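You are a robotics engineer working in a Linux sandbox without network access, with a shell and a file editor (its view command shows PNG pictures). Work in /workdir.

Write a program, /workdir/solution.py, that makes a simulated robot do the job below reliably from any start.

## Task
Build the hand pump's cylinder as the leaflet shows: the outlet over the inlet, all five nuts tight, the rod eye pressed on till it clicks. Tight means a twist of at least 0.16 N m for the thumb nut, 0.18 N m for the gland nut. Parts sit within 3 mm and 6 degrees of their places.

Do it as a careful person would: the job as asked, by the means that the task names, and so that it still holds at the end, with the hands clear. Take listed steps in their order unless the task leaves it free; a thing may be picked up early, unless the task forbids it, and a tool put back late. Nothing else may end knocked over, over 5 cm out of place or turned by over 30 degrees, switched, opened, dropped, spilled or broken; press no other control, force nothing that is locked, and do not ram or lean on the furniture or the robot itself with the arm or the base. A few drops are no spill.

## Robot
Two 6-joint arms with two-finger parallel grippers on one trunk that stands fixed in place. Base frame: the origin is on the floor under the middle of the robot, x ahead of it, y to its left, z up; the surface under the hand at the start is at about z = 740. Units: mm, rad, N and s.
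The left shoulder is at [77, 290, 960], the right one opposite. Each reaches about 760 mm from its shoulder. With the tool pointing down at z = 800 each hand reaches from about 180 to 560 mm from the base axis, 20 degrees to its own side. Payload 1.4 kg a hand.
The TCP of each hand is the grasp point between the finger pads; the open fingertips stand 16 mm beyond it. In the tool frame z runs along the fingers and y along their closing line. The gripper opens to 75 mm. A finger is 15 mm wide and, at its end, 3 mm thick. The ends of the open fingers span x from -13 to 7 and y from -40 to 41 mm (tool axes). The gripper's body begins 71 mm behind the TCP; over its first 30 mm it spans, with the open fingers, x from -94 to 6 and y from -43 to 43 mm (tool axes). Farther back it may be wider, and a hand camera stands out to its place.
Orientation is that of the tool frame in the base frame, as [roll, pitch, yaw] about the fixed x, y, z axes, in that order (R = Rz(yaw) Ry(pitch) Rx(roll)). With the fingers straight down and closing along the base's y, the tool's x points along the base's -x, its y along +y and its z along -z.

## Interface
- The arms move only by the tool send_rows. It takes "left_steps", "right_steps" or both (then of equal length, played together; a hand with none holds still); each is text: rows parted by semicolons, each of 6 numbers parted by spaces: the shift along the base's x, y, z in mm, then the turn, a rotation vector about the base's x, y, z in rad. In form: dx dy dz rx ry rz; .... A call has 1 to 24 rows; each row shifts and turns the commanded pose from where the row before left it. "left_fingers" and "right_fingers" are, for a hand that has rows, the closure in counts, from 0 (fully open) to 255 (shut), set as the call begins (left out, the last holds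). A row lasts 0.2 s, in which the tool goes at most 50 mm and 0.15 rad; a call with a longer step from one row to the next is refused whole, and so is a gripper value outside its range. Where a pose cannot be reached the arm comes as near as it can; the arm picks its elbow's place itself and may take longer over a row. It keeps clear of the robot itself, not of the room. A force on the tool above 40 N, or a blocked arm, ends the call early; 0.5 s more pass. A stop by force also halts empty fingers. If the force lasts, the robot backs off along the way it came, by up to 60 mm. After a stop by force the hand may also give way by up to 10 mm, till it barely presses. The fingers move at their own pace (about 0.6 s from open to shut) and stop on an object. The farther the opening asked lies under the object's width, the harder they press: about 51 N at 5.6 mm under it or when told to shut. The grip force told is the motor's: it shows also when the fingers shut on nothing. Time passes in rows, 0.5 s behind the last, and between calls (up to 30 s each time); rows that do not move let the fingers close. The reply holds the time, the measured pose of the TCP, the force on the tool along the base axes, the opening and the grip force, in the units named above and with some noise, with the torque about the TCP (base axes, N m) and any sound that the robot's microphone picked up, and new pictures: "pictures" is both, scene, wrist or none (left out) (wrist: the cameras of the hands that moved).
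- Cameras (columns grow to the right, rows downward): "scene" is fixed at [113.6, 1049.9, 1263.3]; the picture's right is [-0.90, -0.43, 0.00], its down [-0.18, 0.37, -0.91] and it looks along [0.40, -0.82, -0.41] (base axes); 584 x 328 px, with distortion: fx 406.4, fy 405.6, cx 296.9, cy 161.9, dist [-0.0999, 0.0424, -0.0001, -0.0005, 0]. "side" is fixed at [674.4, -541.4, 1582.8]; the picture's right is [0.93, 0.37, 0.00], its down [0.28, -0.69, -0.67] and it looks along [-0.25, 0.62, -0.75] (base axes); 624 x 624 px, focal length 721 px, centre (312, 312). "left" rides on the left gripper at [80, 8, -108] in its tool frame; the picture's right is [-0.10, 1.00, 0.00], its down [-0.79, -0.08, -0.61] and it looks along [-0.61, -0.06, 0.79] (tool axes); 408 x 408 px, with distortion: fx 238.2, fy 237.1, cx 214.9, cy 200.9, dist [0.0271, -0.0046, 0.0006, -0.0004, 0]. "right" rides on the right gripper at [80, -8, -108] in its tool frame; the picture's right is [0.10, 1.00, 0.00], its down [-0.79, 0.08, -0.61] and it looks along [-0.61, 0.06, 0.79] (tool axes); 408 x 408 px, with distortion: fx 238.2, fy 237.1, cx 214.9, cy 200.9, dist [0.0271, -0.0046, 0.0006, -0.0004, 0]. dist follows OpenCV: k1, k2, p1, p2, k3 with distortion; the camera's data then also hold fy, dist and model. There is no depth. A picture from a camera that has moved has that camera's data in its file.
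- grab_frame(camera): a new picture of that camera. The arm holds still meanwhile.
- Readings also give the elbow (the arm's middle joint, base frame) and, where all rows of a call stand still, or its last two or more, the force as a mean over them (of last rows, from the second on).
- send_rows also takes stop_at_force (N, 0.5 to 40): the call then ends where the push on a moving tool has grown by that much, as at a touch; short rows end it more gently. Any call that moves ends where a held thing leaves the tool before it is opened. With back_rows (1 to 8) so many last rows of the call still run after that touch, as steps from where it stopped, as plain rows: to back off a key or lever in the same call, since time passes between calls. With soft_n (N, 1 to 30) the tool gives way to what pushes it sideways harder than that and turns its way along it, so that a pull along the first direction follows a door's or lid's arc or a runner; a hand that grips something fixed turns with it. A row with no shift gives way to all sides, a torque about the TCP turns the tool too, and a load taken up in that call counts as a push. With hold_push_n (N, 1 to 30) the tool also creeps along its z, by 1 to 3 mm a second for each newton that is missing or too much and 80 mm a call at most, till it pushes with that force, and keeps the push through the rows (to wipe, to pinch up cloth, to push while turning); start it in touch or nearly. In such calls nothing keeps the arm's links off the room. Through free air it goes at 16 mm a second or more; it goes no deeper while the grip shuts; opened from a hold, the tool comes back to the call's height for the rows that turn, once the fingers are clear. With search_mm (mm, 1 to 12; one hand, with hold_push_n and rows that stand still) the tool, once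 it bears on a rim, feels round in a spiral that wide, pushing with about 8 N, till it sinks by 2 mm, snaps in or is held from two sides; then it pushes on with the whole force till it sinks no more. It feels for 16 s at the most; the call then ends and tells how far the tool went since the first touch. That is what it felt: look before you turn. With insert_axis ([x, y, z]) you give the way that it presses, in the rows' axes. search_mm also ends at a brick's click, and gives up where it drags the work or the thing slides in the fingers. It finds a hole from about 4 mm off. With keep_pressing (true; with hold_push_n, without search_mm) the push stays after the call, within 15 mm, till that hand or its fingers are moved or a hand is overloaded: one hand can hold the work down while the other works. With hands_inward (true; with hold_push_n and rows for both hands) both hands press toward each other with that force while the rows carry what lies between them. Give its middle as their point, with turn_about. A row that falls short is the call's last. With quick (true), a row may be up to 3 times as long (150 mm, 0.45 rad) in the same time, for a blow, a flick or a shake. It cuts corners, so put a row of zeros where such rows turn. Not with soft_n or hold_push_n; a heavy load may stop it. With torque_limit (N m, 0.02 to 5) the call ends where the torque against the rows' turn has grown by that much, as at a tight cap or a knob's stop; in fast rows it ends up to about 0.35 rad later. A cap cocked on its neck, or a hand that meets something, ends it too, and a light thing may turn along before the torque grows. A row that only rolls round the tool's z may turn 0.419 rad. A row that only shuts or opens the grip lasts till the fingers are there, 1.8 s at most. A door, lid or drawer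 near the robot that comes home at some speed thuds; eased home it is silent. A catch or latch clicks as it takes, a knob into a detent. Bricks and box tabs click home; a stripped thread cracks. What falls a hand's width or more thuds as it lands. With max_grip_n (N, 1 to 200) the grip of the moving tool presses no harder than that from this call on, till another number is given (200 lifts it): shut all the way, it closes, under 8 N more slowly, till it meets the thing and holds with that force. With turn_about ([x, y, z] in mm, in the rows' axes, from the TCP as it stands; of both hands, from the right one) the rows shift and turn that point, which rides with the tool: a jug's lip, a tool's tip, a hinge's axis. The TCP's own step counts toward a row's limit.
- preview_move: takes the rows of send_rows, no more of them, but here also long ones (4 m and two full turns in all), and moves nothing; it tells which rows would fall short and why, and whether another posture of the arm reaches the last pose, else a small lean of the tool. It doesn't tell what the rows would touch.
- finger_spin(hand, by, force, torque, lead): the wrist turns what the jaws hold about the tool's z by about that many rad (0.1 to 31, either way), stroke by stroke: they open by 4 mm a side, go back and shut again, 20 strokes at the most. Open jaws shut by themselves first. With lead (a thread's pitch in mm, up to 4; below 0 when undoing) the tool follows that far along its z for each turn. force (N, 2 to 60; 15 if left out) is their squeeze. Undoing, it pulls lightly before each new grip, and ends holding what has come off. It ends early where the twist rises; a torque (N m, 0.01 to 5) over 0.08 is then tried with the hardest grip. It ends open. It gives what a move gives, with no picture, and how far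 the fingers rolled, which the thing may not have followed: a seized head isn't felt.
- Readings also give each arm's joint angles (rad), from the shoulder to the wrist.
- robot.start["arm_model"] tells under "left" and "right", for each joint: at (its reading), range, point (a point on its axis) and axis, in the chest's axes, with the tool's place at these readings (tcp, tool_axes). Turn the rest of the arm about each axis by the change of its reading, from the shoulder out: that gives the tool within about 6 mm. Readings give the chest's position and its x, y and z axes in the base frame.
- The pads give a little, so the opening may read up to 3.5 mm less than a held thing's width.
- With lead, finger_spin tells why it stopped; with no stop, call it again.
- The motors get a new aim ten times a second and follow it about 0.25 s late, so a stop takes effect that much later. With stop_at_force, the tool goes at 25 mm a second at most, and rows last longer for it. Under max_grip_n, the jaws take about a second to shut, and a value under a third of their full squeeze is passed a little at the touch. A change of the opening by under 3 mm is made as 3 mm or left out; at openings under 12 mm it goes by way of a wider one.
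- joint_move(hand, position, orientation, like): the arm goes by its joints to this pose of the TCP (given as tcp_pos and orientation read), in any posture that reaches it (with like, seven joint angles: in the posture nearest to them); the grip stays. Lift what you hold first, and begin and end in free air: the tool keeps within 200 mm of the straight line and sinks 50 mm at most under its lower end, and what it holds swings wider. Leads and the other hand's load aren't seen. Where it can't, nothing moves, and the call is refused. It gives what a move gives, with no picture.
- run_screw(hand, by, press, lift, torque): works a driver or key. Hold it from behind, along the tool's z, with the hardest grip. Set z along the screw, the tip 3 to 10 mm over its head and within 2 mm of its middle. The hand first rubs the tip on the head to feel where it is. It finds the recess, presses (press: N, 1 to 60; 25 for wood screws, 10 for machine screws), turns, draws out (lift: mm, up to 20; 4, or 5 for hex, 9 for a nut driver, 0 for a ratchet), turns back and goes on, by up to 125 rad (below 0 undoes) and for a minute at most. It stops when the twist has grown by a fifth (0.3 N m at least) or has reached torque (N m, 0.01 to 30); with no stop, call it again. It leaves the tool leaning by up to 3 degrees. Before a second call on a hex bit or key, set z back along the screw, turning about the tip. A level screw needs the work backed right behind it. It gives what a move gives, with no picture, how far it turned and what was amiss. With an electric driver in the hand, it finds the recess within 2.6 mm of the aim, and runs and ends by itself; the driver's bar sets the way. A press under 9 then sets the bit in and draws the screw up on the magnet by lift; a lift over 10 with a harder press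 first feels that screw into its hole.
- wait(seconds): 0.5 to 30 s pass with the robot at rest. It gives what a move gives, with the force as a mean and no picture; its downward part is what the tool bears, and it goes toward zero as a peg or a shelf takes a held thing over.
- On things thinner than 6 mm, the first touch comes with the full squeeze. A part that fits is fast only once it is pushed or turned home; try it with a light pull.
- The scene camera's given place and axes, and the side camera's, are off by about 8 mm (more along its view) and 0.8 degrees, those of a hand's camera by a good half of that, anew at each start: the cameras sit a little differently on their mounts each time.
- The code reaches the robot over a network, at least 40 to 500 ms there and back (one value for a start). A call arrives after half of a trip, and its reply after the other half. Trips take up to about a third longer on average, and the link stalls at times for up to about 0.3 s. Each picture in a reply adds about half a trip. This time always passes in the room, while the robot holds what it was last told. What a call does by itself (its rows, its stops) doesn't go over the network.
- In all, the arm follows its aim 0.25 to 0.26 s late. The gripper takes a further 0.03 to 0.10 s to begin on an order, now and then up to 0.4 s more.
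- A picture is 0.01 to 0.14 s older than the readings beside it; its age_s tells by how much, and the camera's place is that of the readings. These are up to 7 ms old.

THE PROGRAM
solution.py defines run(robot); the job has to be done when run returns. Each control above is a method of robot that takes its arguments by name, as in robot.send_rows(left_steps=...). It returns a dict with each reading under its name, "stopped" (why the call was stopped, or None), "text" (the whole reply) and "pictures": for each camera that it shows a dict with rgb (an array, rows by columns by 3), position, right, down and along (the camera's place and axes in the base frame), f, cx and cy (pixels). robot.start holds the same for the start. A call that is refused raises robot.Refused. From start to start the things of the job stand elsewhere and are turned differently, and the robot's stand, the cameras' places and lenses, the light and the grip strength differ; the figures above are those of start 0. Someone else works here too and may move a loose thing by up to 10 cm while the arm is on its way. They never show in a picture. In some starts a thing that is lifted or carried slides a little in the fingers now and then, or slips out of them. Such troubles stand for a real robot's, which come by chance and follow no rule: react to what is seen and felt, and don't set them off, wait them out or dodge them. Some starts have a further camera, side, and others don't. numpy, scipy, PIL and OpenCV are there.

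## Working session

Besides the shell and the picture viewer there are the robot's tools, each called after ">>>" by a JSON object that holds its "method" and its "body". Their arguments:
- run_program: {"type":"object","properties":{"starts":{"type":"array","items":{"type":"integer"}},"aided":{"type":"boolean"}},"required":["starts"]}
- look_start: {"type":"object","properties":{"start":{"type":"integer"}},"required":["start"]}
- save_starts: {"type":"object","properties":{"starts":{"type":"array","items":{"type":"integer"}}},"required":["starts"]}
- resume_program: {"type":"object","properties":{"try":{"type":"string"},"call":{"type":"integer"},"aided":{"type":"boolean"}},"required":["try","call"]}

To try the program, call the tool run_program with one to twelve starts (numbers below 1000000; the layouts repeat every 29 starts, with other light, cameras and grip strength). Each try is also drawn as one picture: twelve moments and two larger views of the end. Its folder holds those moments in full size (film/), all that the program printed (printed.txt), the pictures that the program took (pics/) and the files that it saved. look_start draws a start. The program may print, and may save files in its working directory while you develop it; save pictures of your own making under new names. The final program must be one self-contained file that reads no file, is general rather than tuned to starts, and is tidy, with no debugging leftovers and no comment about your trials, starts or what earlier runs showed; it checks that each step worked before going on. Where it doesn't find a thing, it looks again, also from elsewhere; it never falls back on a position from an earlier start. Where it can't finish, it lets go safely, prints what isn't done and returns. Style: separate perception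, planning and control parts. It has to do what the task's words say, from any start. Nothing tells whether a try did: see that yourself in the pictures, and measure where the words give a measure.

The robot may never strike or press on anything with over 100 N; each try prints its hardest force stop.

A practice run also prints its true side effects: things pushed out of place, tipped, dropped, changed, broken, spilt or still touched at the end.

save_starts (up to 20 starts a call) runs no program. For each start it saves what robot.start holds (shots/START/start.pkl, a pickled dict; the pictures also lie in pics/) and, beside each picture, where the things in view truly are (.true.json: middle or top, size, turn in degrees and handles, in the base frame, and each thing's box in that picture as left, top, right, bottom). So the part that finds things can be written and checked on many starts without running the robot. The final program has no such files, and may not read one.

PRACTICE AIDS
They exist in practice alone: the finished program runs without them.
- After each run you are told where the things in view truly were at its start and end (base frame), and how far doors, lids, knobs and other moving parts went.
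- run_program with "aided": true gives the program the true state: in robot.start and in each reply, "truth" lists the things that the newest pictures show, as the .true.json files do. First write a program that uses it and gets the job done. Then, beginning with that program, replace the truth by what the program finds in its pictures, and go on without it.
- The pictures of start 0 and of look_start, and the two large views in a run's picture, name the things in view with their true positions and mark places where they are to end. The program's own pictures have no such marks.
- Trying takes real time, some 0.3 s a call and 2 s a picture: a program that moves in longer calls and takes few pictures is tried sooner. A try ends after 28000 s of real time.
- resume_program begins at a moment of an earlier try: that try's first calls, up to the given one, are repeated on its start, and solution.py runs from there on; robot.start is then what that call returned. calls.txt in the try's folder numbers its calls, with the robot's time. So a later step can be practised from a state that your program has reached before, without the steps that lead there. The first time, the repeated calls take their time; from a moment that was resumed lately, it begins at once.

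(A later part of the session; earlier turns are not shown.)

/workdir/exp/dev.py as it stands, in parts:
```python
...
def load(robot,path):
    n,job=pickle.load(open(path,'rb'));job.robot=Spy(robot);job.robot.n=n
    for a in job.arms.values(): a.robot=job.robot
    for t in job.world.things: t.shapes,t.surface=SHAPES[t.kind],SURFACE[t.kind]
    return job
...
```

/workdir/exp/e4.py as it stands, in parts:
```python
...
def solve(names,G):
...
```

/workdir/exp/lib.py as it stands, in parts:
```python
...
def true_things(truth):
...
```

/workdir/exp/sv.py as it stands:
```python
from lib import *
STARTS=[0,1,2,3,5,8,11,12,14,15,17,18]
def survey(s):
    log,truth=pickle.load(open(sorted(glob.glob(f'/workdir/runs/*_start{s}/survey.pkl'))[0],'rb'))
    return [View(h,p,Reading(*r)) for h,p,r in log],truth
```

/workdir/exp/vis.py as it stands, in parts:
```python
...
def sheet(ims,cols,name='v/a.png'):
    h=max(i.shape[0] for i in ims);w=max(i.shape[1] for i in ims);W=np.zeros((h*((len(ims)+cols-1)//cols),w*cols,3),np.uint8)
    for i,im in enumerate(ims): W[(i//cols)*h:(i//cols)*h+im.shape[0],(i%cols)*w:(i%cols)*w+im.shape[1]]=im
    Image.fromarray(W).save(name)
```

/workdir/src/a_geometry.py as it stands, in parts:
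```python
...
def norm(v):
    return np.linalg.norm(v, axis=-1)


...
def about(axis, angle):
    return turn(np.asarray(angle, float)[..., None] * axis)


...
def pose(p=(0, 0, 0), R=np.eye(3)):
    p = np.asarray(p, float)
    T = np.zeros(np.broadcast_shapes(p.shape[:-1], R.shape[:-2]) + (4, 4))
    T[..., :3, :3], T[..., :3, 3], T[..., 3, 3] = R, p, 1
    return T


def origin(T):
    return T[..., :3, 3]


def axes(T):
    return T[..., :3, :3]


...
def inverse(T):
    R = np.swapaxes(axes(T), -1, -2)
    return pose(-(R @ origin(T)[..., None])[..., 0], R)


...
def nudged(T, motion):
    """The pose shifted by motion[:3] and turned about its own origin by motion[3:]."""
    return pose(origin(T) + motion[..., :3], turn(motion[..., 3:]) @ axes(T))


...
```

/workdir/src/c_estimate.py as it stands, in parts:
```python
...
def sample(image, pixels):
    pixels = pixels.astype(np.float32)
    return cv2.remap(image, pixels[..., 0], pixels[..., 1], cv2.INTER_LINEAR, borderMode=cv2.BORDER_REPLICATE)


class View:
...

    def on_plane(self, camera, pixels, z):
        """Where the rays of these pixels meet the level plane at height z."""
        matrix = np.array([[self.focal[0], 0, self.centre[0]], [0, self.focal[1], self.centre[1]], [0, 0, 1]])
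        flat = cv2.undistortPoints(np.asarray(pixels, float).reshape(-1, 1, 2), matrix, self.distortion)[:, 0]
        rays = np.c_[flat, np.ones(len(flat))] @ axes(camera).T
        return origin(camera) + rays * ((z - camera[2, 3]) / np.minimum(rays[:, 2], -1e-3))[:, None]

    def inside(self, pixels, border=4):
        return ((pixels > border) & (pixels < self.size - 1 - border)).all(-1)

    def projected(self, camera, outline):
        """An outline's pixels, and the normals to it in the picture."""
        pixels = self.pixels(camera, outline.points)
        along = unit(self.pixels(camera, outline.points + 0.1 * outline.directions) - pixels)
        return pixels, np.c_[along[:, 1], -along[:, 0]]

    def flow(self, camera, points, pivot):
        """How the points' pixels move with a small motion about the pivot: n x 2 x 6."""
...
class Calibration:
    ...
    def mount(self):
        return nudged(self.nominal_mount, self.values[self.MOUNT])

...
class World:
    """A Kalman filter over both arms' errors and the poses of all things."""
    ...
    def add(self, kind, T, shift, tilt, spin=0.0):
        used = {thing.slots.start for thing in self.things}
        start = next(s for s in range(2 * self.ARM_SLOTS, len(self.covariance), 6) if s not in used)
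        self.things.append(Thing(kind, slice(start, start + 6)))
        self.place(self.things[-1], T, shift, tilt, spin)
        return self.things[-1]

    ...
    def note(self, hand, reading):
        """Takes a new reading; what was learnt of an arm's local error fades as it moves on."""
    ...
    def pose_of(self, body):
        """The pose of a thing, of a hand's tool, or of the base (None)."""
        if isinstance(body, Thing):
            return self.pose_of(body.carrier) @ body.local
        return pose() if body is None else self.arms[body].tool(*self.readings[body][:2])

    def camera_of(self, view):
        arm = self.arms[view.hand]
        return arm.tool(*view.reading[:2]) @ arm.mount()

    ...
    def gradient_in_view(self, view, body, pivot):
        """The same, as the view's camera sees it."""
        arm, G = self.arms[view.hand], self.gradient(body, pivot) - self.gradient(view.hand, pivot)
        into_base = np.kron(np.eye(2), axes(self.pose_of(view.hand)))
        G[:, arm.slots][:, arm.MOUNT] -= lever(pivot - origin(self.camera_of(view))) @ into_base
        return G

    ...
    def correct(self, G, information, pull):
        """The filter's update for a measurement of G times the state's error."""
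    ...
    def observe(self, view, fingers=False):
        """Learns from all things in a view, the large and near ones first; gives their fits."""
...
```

View /workdir/v/a.png

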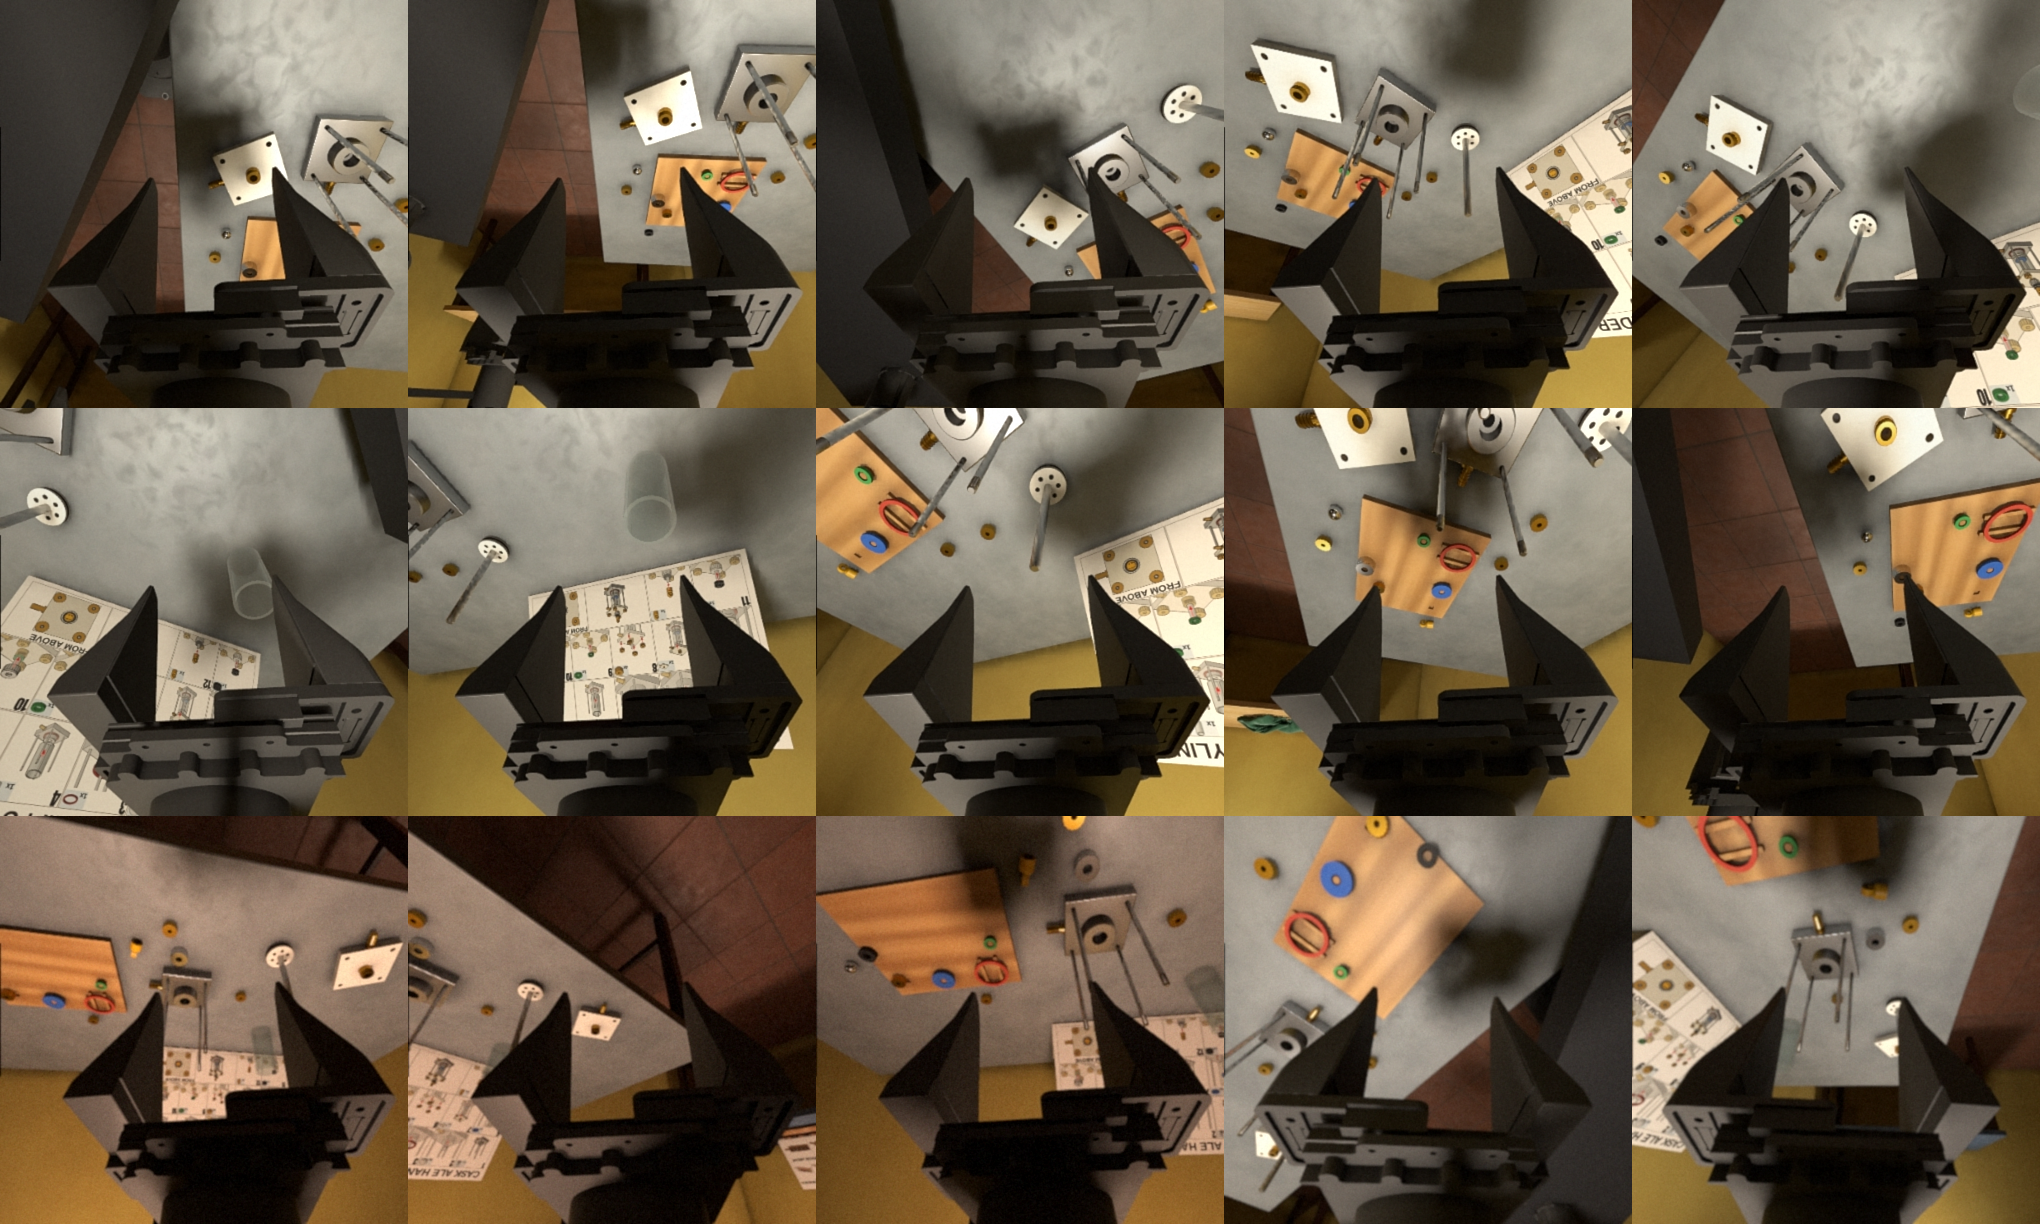

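```bash
cd /workdir; python3 - <<'EOF'
import re
p='src/c_estimate.py';s=open(p).read()
old=s[s.index("    def on_plane("):s.index("    def inside(")]
new='''    def on_plane(self, camera, pixels, z):
        """Where the rays of these pixels meet the level plane at height z."""
        matrix = np.array([[self.focal[0], 0, self.centre[0]], [0, self.focal[1], self.centre[1]], [0, 0, 1]])
        flat = cv2.undistortPoints(np.array(pixels, float).reshape(-1, 1, 2), matrix, self.distortion)[:, 0]
        rays = np.c_[flat, np.ones(len(flat))] @ axes(camera).T
        return origin(camera) + rays * ((z - camera[2, 3]) / np.minimum(rays[:, 2], -1e-3))[:, None]

    def past_hand(self, mount):
        """Which pixels the view's own hand leaves free."""
        free = np.ones(self.rgb.shape[:2], np.uint8)
        fingers = [(solid.corners + EY * self.reading.width / 2) * [1, side, 1]
                   for solid in FINGER_SOLIDS for side in (1, -1)]
        for corners in fingers + [PALM.corners]:
            cv2.fillConvexPoly(free, cv2.convexHull(self.pixels(mount, corners).astype(np.int32)), 0)
        return ndimage.binary_erosion(free, iterations=5)

'''
s=s.replace(old,new);open(p,'w').write(s)
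EOF
cat > src/d_detect.py <<'EOF'


# ======================================================================================
# Perception: the search for the parts
# ======================================================================================

CELL = 2.0
GRID = np.stack(np.meshgrid(np.arange(130, 900, CELL), np.arange(-600, 760, CELL), TABLE, indexing="ij"), -1)[:, :, 0]


def tint(rgb):
    """Red over green and green over blue, as logarithms."""
    return -np.diff(np.log(rgb + 6.0), axis=-1)


class Finder:
    """Finds things in the views taken so far, and enters them in the world."""

    def __init__(self, world):
        self.world, self.views, self.white = world, [], {}

    def flat(self, view, grid):
        """The view's colours, without their cast, at the grid's points; NaN where it does not show them."""
        camera = self.world.camera_of(view)
        pixels = view.pixels(camera, grid)
        free = sample(view.past_hand(self.world.arms[view.hand].mount()).astype(np.float32), pixels) > 0.99
        steep = norm(grid - origin(camera)) < 2.0 * (camera[2, 3] - TABLE)
        colours = sample(view.smooth, pixels) / self.white.get(view.hand, 1.0)
        return np.where((free & steep)[..., None], colours, np.nan).astype(np.float32)

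    def balance(self):
        """Takes each camera's colour cast from the grey table."""
        middle = GRID[110:290:4, 100:500:4]
        for hand in SIDE:
            colours = np.array([self.flat(view, middle) for view in self.views if view.hand == hand]).reshape(-1, 3)
            colours = colours[colours.min(1) > 25]
            for _ in range(3):
                off = norm(tint(colours) - np.median(tint(colours), 0))
                colours = colours[off <= np.percentile(off, 70)]
            self.white[hand] = colours.mean(0) / colours.mean()

    def wood_rim(self, view):
        """The pixels at which the largest wood-coloured patch on the table borders on something else."""
        free = view.past_hand(self.world.arms[view.hand].mount())
        places = view.on_plane(self.world.camera_of(view), np.argwhere(free)[:, ::-1], TABLE)
        free[free] = (abs(places[:, :2] - [500, 0]) < [370, 620]).all(1)
        colours = cv2.GaussianBlur(view.smooth, (0, 0), 1.0) / self.white[view.hand]
        wood = free & (norm((tint(colours) - [0.34, 0.42]) / [0.14, 0.22]) < 1) & (colours[..., 0] > 45)
        labels, count = ndimage.label(ndimage.binary_opening(wood, iterations=3))
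        if not count:
            return np.zeros((0, 2))
        patch = (labels == 1 + np.bincount(labels.ravel())[1:].argmax()).astype(np.uint8)
        rim = cv2.findContours(patch, cv2.RETR_EXTERNAL, cv2.CHAIN_APPROX_NONE)[0][0][:, 0]
        hull, inner = cv2.convexHull(rim), ndimage.binary_erosion(free, iterations=3)
        return np.array([p for p in rim[::4].astype(float) if inner[int(p[1]), int(p[0])]
                         and cv2.pointPolygonTest(hull, tuple(p), True) < 2.5]).reshape(-1, 2)

    def find_board(self):
        """Finds the board by its colour; this also brings the arms' errors down to a few mm."""
        world, sights = self.world, []
        for view in self.views:
            rim = self.wood_rim(view)
            if len(rim) > 30:
                points = view.on_plane(world.camera_of(view), rim, TABLE + BOARD_TOP)[:, :2].astype(np.float32)
                sights.append((abs(cv2.contourArea(points) / (230 * 190) - 1), view, rim, cv2.minAreaRect(points)))
        sights = sorted((sight for sight in sights if sight[0] < 0.5), key=lambda sight: sight[0])
        if not sights:
            return None
        centre, sides, angle = sights[0][3]
        start = pose([*centre, TABLE], about(EZ, np.radians(angle + 90 * (sides[0] < sides[1]))))
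        board = world.add("board", start, [40, 40, 0.3], 0.001, 0.2)
        for _, view, rim, _ in sights:
            T, camera = world.pose_of(board), world.camera_of(view)
            G, blur = world.gradient_in_view(view, board, origin(T)), np.diag([3.0, 3, 5, 0.02, 0.02, 0.015]) ** 2
            root = np.linalg.cholesky(G @ world.covariance @ G.T + blur)

            def misfit(x):
                points = view.on_plane(inverse(nudged(T, root @ x)) @ camera, rim, BOARD_TOP)
                return np.r_[(abs(points[:, :2]) - [115, 95]).max(1) / 4, x / 2]

            fit = least_squares(misfit, np.zeros(6), loss="soft_l1")
            if np.median(abs(fit.fun)) < 0.7:
                J = fit.jac[:-6] @ np.linalg.inv(root)
                information = np.linalg.solve(np.eye(6) + J.T @ J @ blur, J.T @ J)
                world.correct(G, information, information @ root @ fit.x)
        return board
EOF
cat > exp/d1.py <<'EOF'
from sv import *
import warnings;warnings.filterwarnings('ignore')
ims=[]
for s in STARTS:
    V,truth=survey(s);t0=time.time();W=World(MOUNTS);F=Finder(W);F.views=V
    for v in V: W.observe(v,True)
    F.balance()
    o=W.gradient_in_view
    def g(view,*a): W.note(view.hand,view.reading) if W.readings[view.hand] is not view.reading else None;return o(view,*a)
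    W.gradient_in_view=g
    b=F.find_board();del W.gradient_in_view;T=[T for k,T,t in true_things(truth) if k=='board'][0]
    e0=origin(b.local)-origin(T);fits=[W.observe(v)[b] for v in V]
    print(s,F.white['left'],F.white['right'],e0.round(),(origin(b.local)-origin(T)).round(),' '.join(f'{f.quality*10:.0f}/{f.surprise:.0f}' if f else '-' for f in fits),round(time.time()-t0))
    M=np.nanmedian([F.flat(v,GRID) for v in V],0);ims.append(np.nan_to_num(M).clip(0,255).astype(np.uint8)[::-1,::-1])
sheet(ims,3)
EOF
python3 exp/d1.py
```

```text
0 [1.06 1.03 0.91] [1.06 1.02 0.92] [-2.  2. -0.] [-3.  0.  0.] 9/1 9/3 10/0 9/4 8/2 9/1 9/2 - - 9/2 8/1 9/3 10/1 9/0 9/3 9/1 9/1 9/1 9/1 9/2 9/1 10/0 3
1 [1.02 1.01 0.97] [1.07 1.01 0.92] [-29.  45.   0.] [-23.  34.   0.] 9/4 4/6 9/1 8/1 10/0 9/4 9/3 - - 10/1 9/1 9/1 8/11 2/11 3/2 3/11 3/13 4/7 - - 4/6 3/13 3
2 [1.07 1.01 0.91] [1.08 1.01 0.91] [-2. -4. -0.] [-0. -8. -0.] 9/2 9/3 8/2 9/1 8/0 9/0 9/2 9/0 8/0 9/0 9/1 10/0 9/1 9/2 7/2 8/1 8/1 - 7/1 8/1 9/1 8/1 3
3 [1.05 1.02 0.93] [1.01 1.02 0.97] [ 6.  4. -0.] [4. 3. 0.] - 9/7 9/0 9/2 7/0 9/1 9/1 - - 8/1 9/0 8/1 8/3 8/3 8/1 8/2 8/3 9/3 9/0 9/1 9/0 - 3
5 [1.03 1.01 0.97] [1.03 1.   0.97] [ 1. -2. -0.] [-3. -8.  0.] 9/2 9/6 9/1 9/0 9/0 9/1 9/1 - - - 9/1 9/0 9/4 10/0 9/3 7/5 8/4 9/4 9/2 10/2 10/1 - 3
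8 [1.01 1.01 0.98] [1.03 1.01 0.97] [ 8.  5. -0.] [6. 2. 0.] 8/1 8/6 9/2 9/0 9/1 9/0 9/2 - - 9/0 9/2 9/1 9/5 9/3 8/3 9/2 8/4 9/1 8/1 9/3 8/2 8/0 3
11 [1.05 1.02 0.93] [1.05 1.02 0.93] [-31.  34.   0.] [-22.  38.   0.] 2/3 8/16 4/7 4/12 2/4 2/6 3/8 - 0/0 2/5 0/0 2/5 8/17 8/16 9/19 9/7 9/4 9/8 8/3 9/14 8/3 10/1 3
12 [1.02 1.02 0.96] [1.03 1.02 0.95] [-1.  5. -0.] [-3.  3.  0.] 9/1 9/4 9/1 9/0 9/0 9/1 8/1 - 9/0 9/1 8/1 9/1 9/1 9/4 9/4 9/1 9/2 9/1 7/1 10/3 9/2 9/1 3
14 [1.07 1.01 0.93] [1.1 1.  0.9] [-6.  8. -0.] [-8.  5.  0.] 9/1 9/3 9/0 9/3 9/0 9/1 9/2 - - 9/1 9/1 9/0 9/2 9/3 9/5 9/2 9/2 9/1 7/2 10/2 8/1 10/0 3
15 [1.18 0.98 0.83] [1.06 1.01 0.93] [-120.  -86.    0.] [-113.  -80.    0.] 8/7 0/0 9/5 8/11 9/4 9/2 8/12 - - 9/1 7/5 8/7 - - 1/0 1/4 2/2 1/11 1/0 - - - 3
17 [1.08 1.01 0.91] [1.05 1.01 0.94] [ 7. -0. -0.] [ 1. -0.  0.] 9/0 9/5 10/2 9/1 - 9/0 9/1 - - - 10/1 9/1 10/0 - 10/2 9/1 9/2 9/0 9/1 10/1 - - 3
18 [1.04 1.02 0.93] [1.03 1.02 0.95] [ 2.  0. -0.] [-3. -2.  0.] 9/2 8/11 9/2 9/1 10/0 9/0 9/1 - - 9/1 9/1 9/1 9/8 9/4 8/1 8/1 7/2 8/2 9/0 8/2 9/1 8/0 3
```

View /workdir/v/a.png

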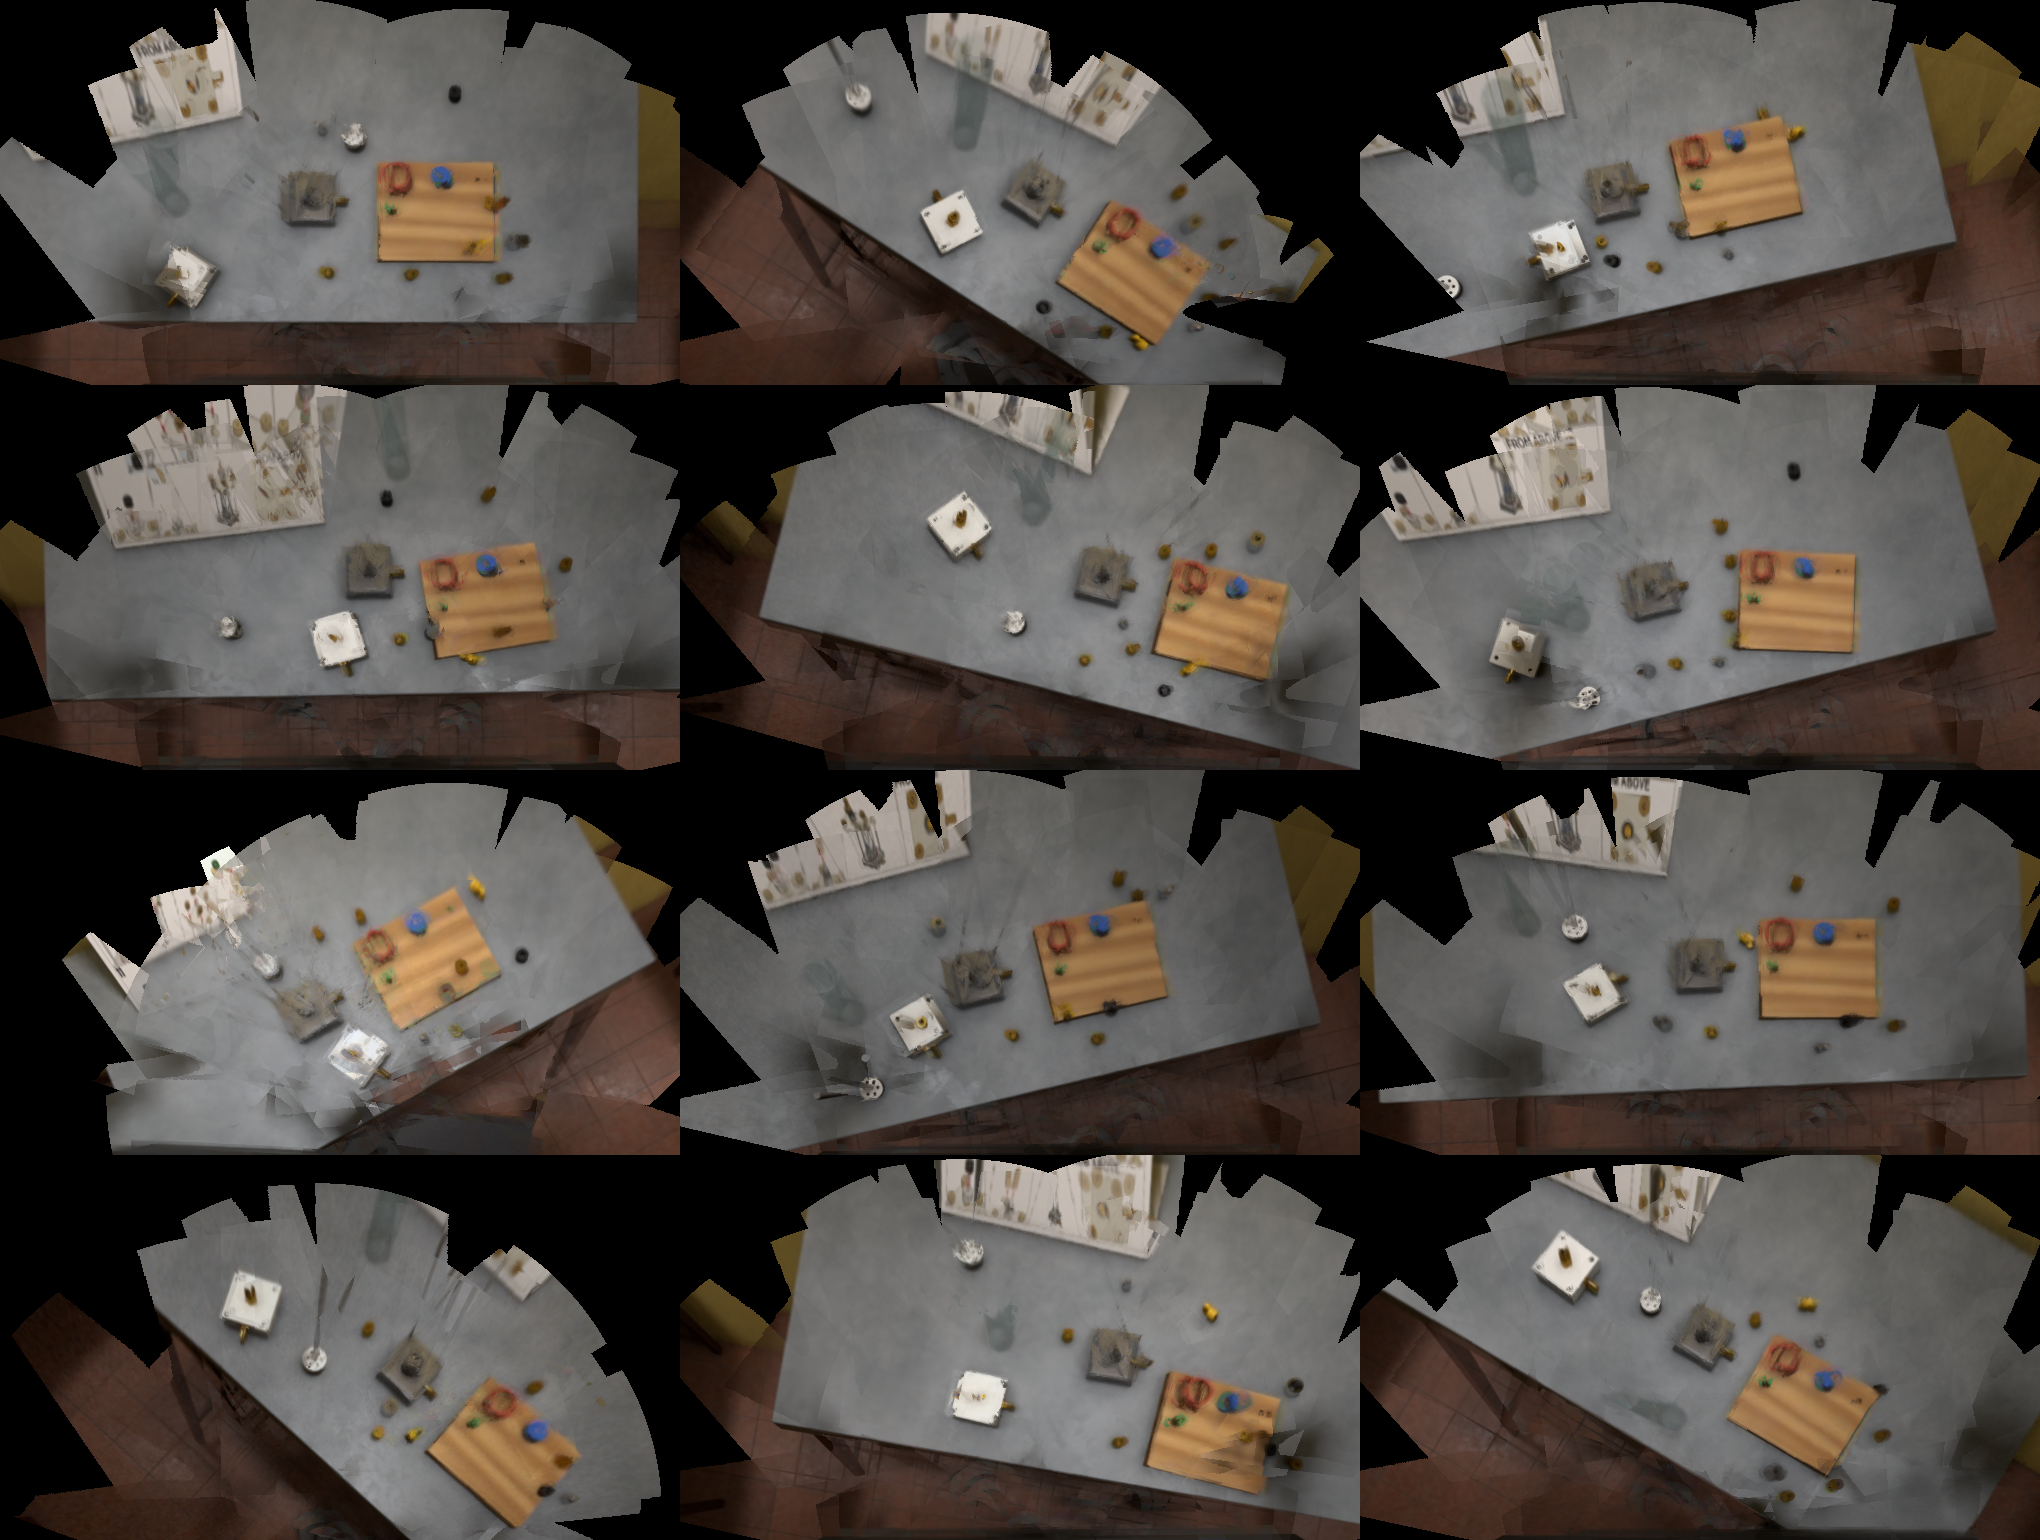

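```bash
cd /workdir; cat > exp/d2.py <<'EOF'
from sv import *
ims=[]
for s in (1,11,15):
    V,truth=survey(s);W=World(MOUNTS);F=Finder(W);F.views=V
    for v in V: W.observe(v,True)
    F.balance();S=[]
    for v in V:
        rim=F.wood_rim(v)
        if len(rim)>30:
            p=v.on_plane(W.camera_of(v),rim,752)[:,:2].astype(np.float32);S.append((abs(cv2.contourArea(p)/230/190-1),v,rim,cv2.minAreaRect(p)))
    S.sort(key=lambda x:x[0]);print(s,[(round(a,2),v.hand[0],np.round(r[0]).tolist(),np.round(r[1]).tolist(),round(r[2])) for a,v,_,r in S[:5]])
    for a,v,rim,r in S[:10:2]:
        im=v.rgb.copy()
        for p in rim: cv2.circle(im,tuple(p.astype(int)),1,(0,255,0),-1)
        ims.append(cv2.resize(im[:300],None,fx=.7,fy=.7,interpolation=cv2.INTER_AREA))
sheet(ims,5)
EOF
python3 exp/d2.py
```

```text
1 [(0.01, 'l', [370.0, -178.0], [232.0, 191.0], 57), (0.08, 'l', [370.0, -175.0], [234.0, 192.0], 58), (0.09, 'l', [374.0, -183.0], [240.0, 194.0], 57), (0.11, 'l', [374.0, -178.0], [234.0, 195.0], 58), (0.18, 'r', [206.0, 256.0], [131.0, 371.0], 3)]
11 [(0.01, 'l', [543.0, -143.0], [193.0, 246.0], 28), (0.14, 'r', [516.0, -150.0], [178.0, 222.0], 30), (0.16, 'r', [523.0, -141.0], [182.0, 229.0], 29), (0.2, 'l', [203.0, -289.0], [453.0, 110.0], 87), (0.25, 'r', [519.0, -152.0], [180.0, 222.0], 30)]
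15 [(0.03, 'l', [415.0, -158.0], [228.0, 193.0], 55), (0.05, 'l', [416.0, -158.0], [230.0, 192.0], 55), (0.09, 'l', [414.0, -158.0], [227.0, 194.0], 55), (0.09, 'r', [212.0, 304.0], [409.0, 144.0], 89), (0.14, 'r', [407.0, -157.0], [224.0, 184.0], 53)]
```

View /workdir/v/a.png

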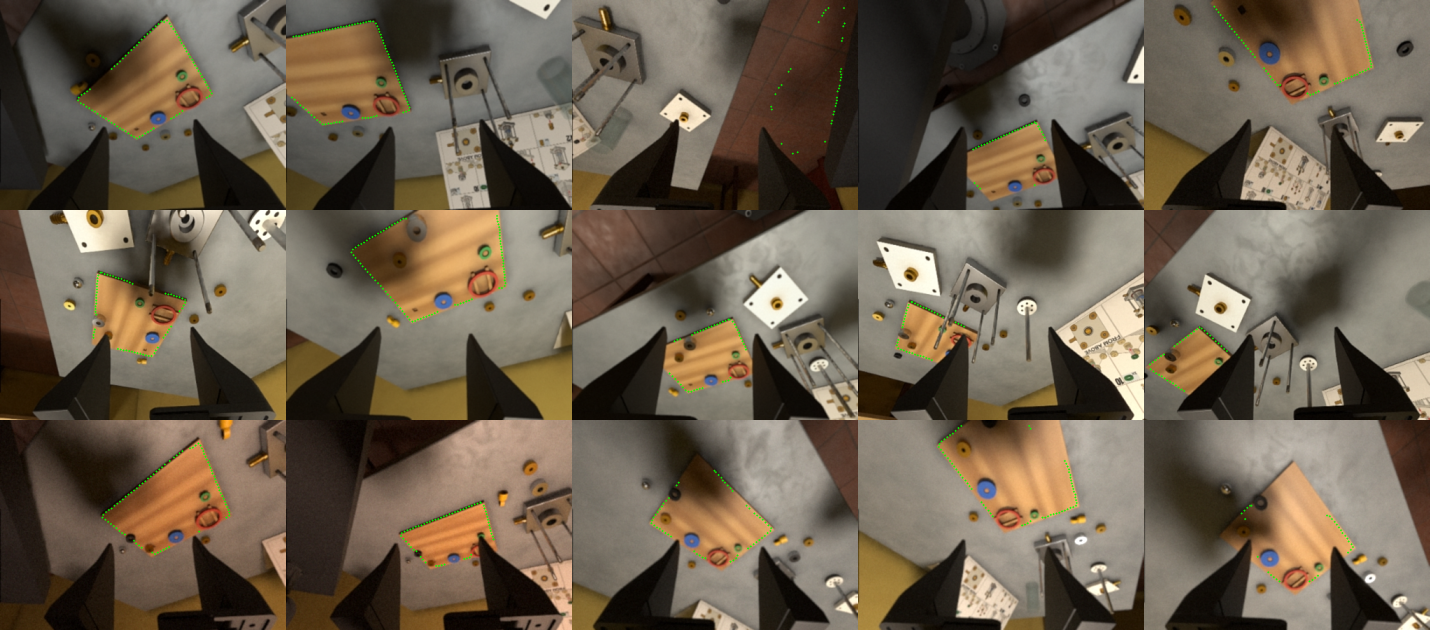

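```bash
cd /workdir; cat > exp/d3.py <<'EOF'
from dims import *
views=pickle.load(open('/workdir/v/cases.pkl','rb'))
print({k:len(v) for k,v in views.items()})
from sv import *
import warnings;warnings.filterwarnings('ignore')
ims=[]
for s in (0,1,3,8,12,15,17,18):
    V,truth=survey(s);W=World(MOUNTS)
    t=[t for t in truth if t['name']=='rod eye'][0];c=np.array(t['centre']);L=[]
    for v in V:
        cam=W.camera_of(v);p=v.pixels(cam,c)
        if v.inside(p,45) and p[1]<170: L.append((norm(origin(cam)-c),v,p))
    for d,v,p in sorted(L,key=lambda x:x[0])[:2]:
        x,y=p.astype(int);w=v.rgb[y-44:y+44,x-44:x+44].astype(float);m=ndimage.gaussian_filter(w[...,1]-1.6*w[...,2],4)-.02*((np.mgrid[-44:44,-44:44]**2).sum(0));j,i=np.unravel_index(m.argmax(),m.shape);x+=i-44;y+=j-44
        ims.append(cv2.resize(v.rgb[max(0,y-22):y+22,max(0,x-22):x+22],(176,176),interpolation=cv2.INTER_CUBIC))
sheet(ims,8)
EOF
python3 exp/d3.py
```

```text
Traceback (most recent call last):
  File "/workdir/exp/d3.py", line 2, in <module>
    views=pickle.load(open('/workdir/v/cases.pkl','rb'))
                      ~~~~^^^^^^^^^^^^^^^^^^^^^^^^^^^^^
FileNotFoundError: [Errno 2] No such file or directory: '/workdir/v/cases.pkl'
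```

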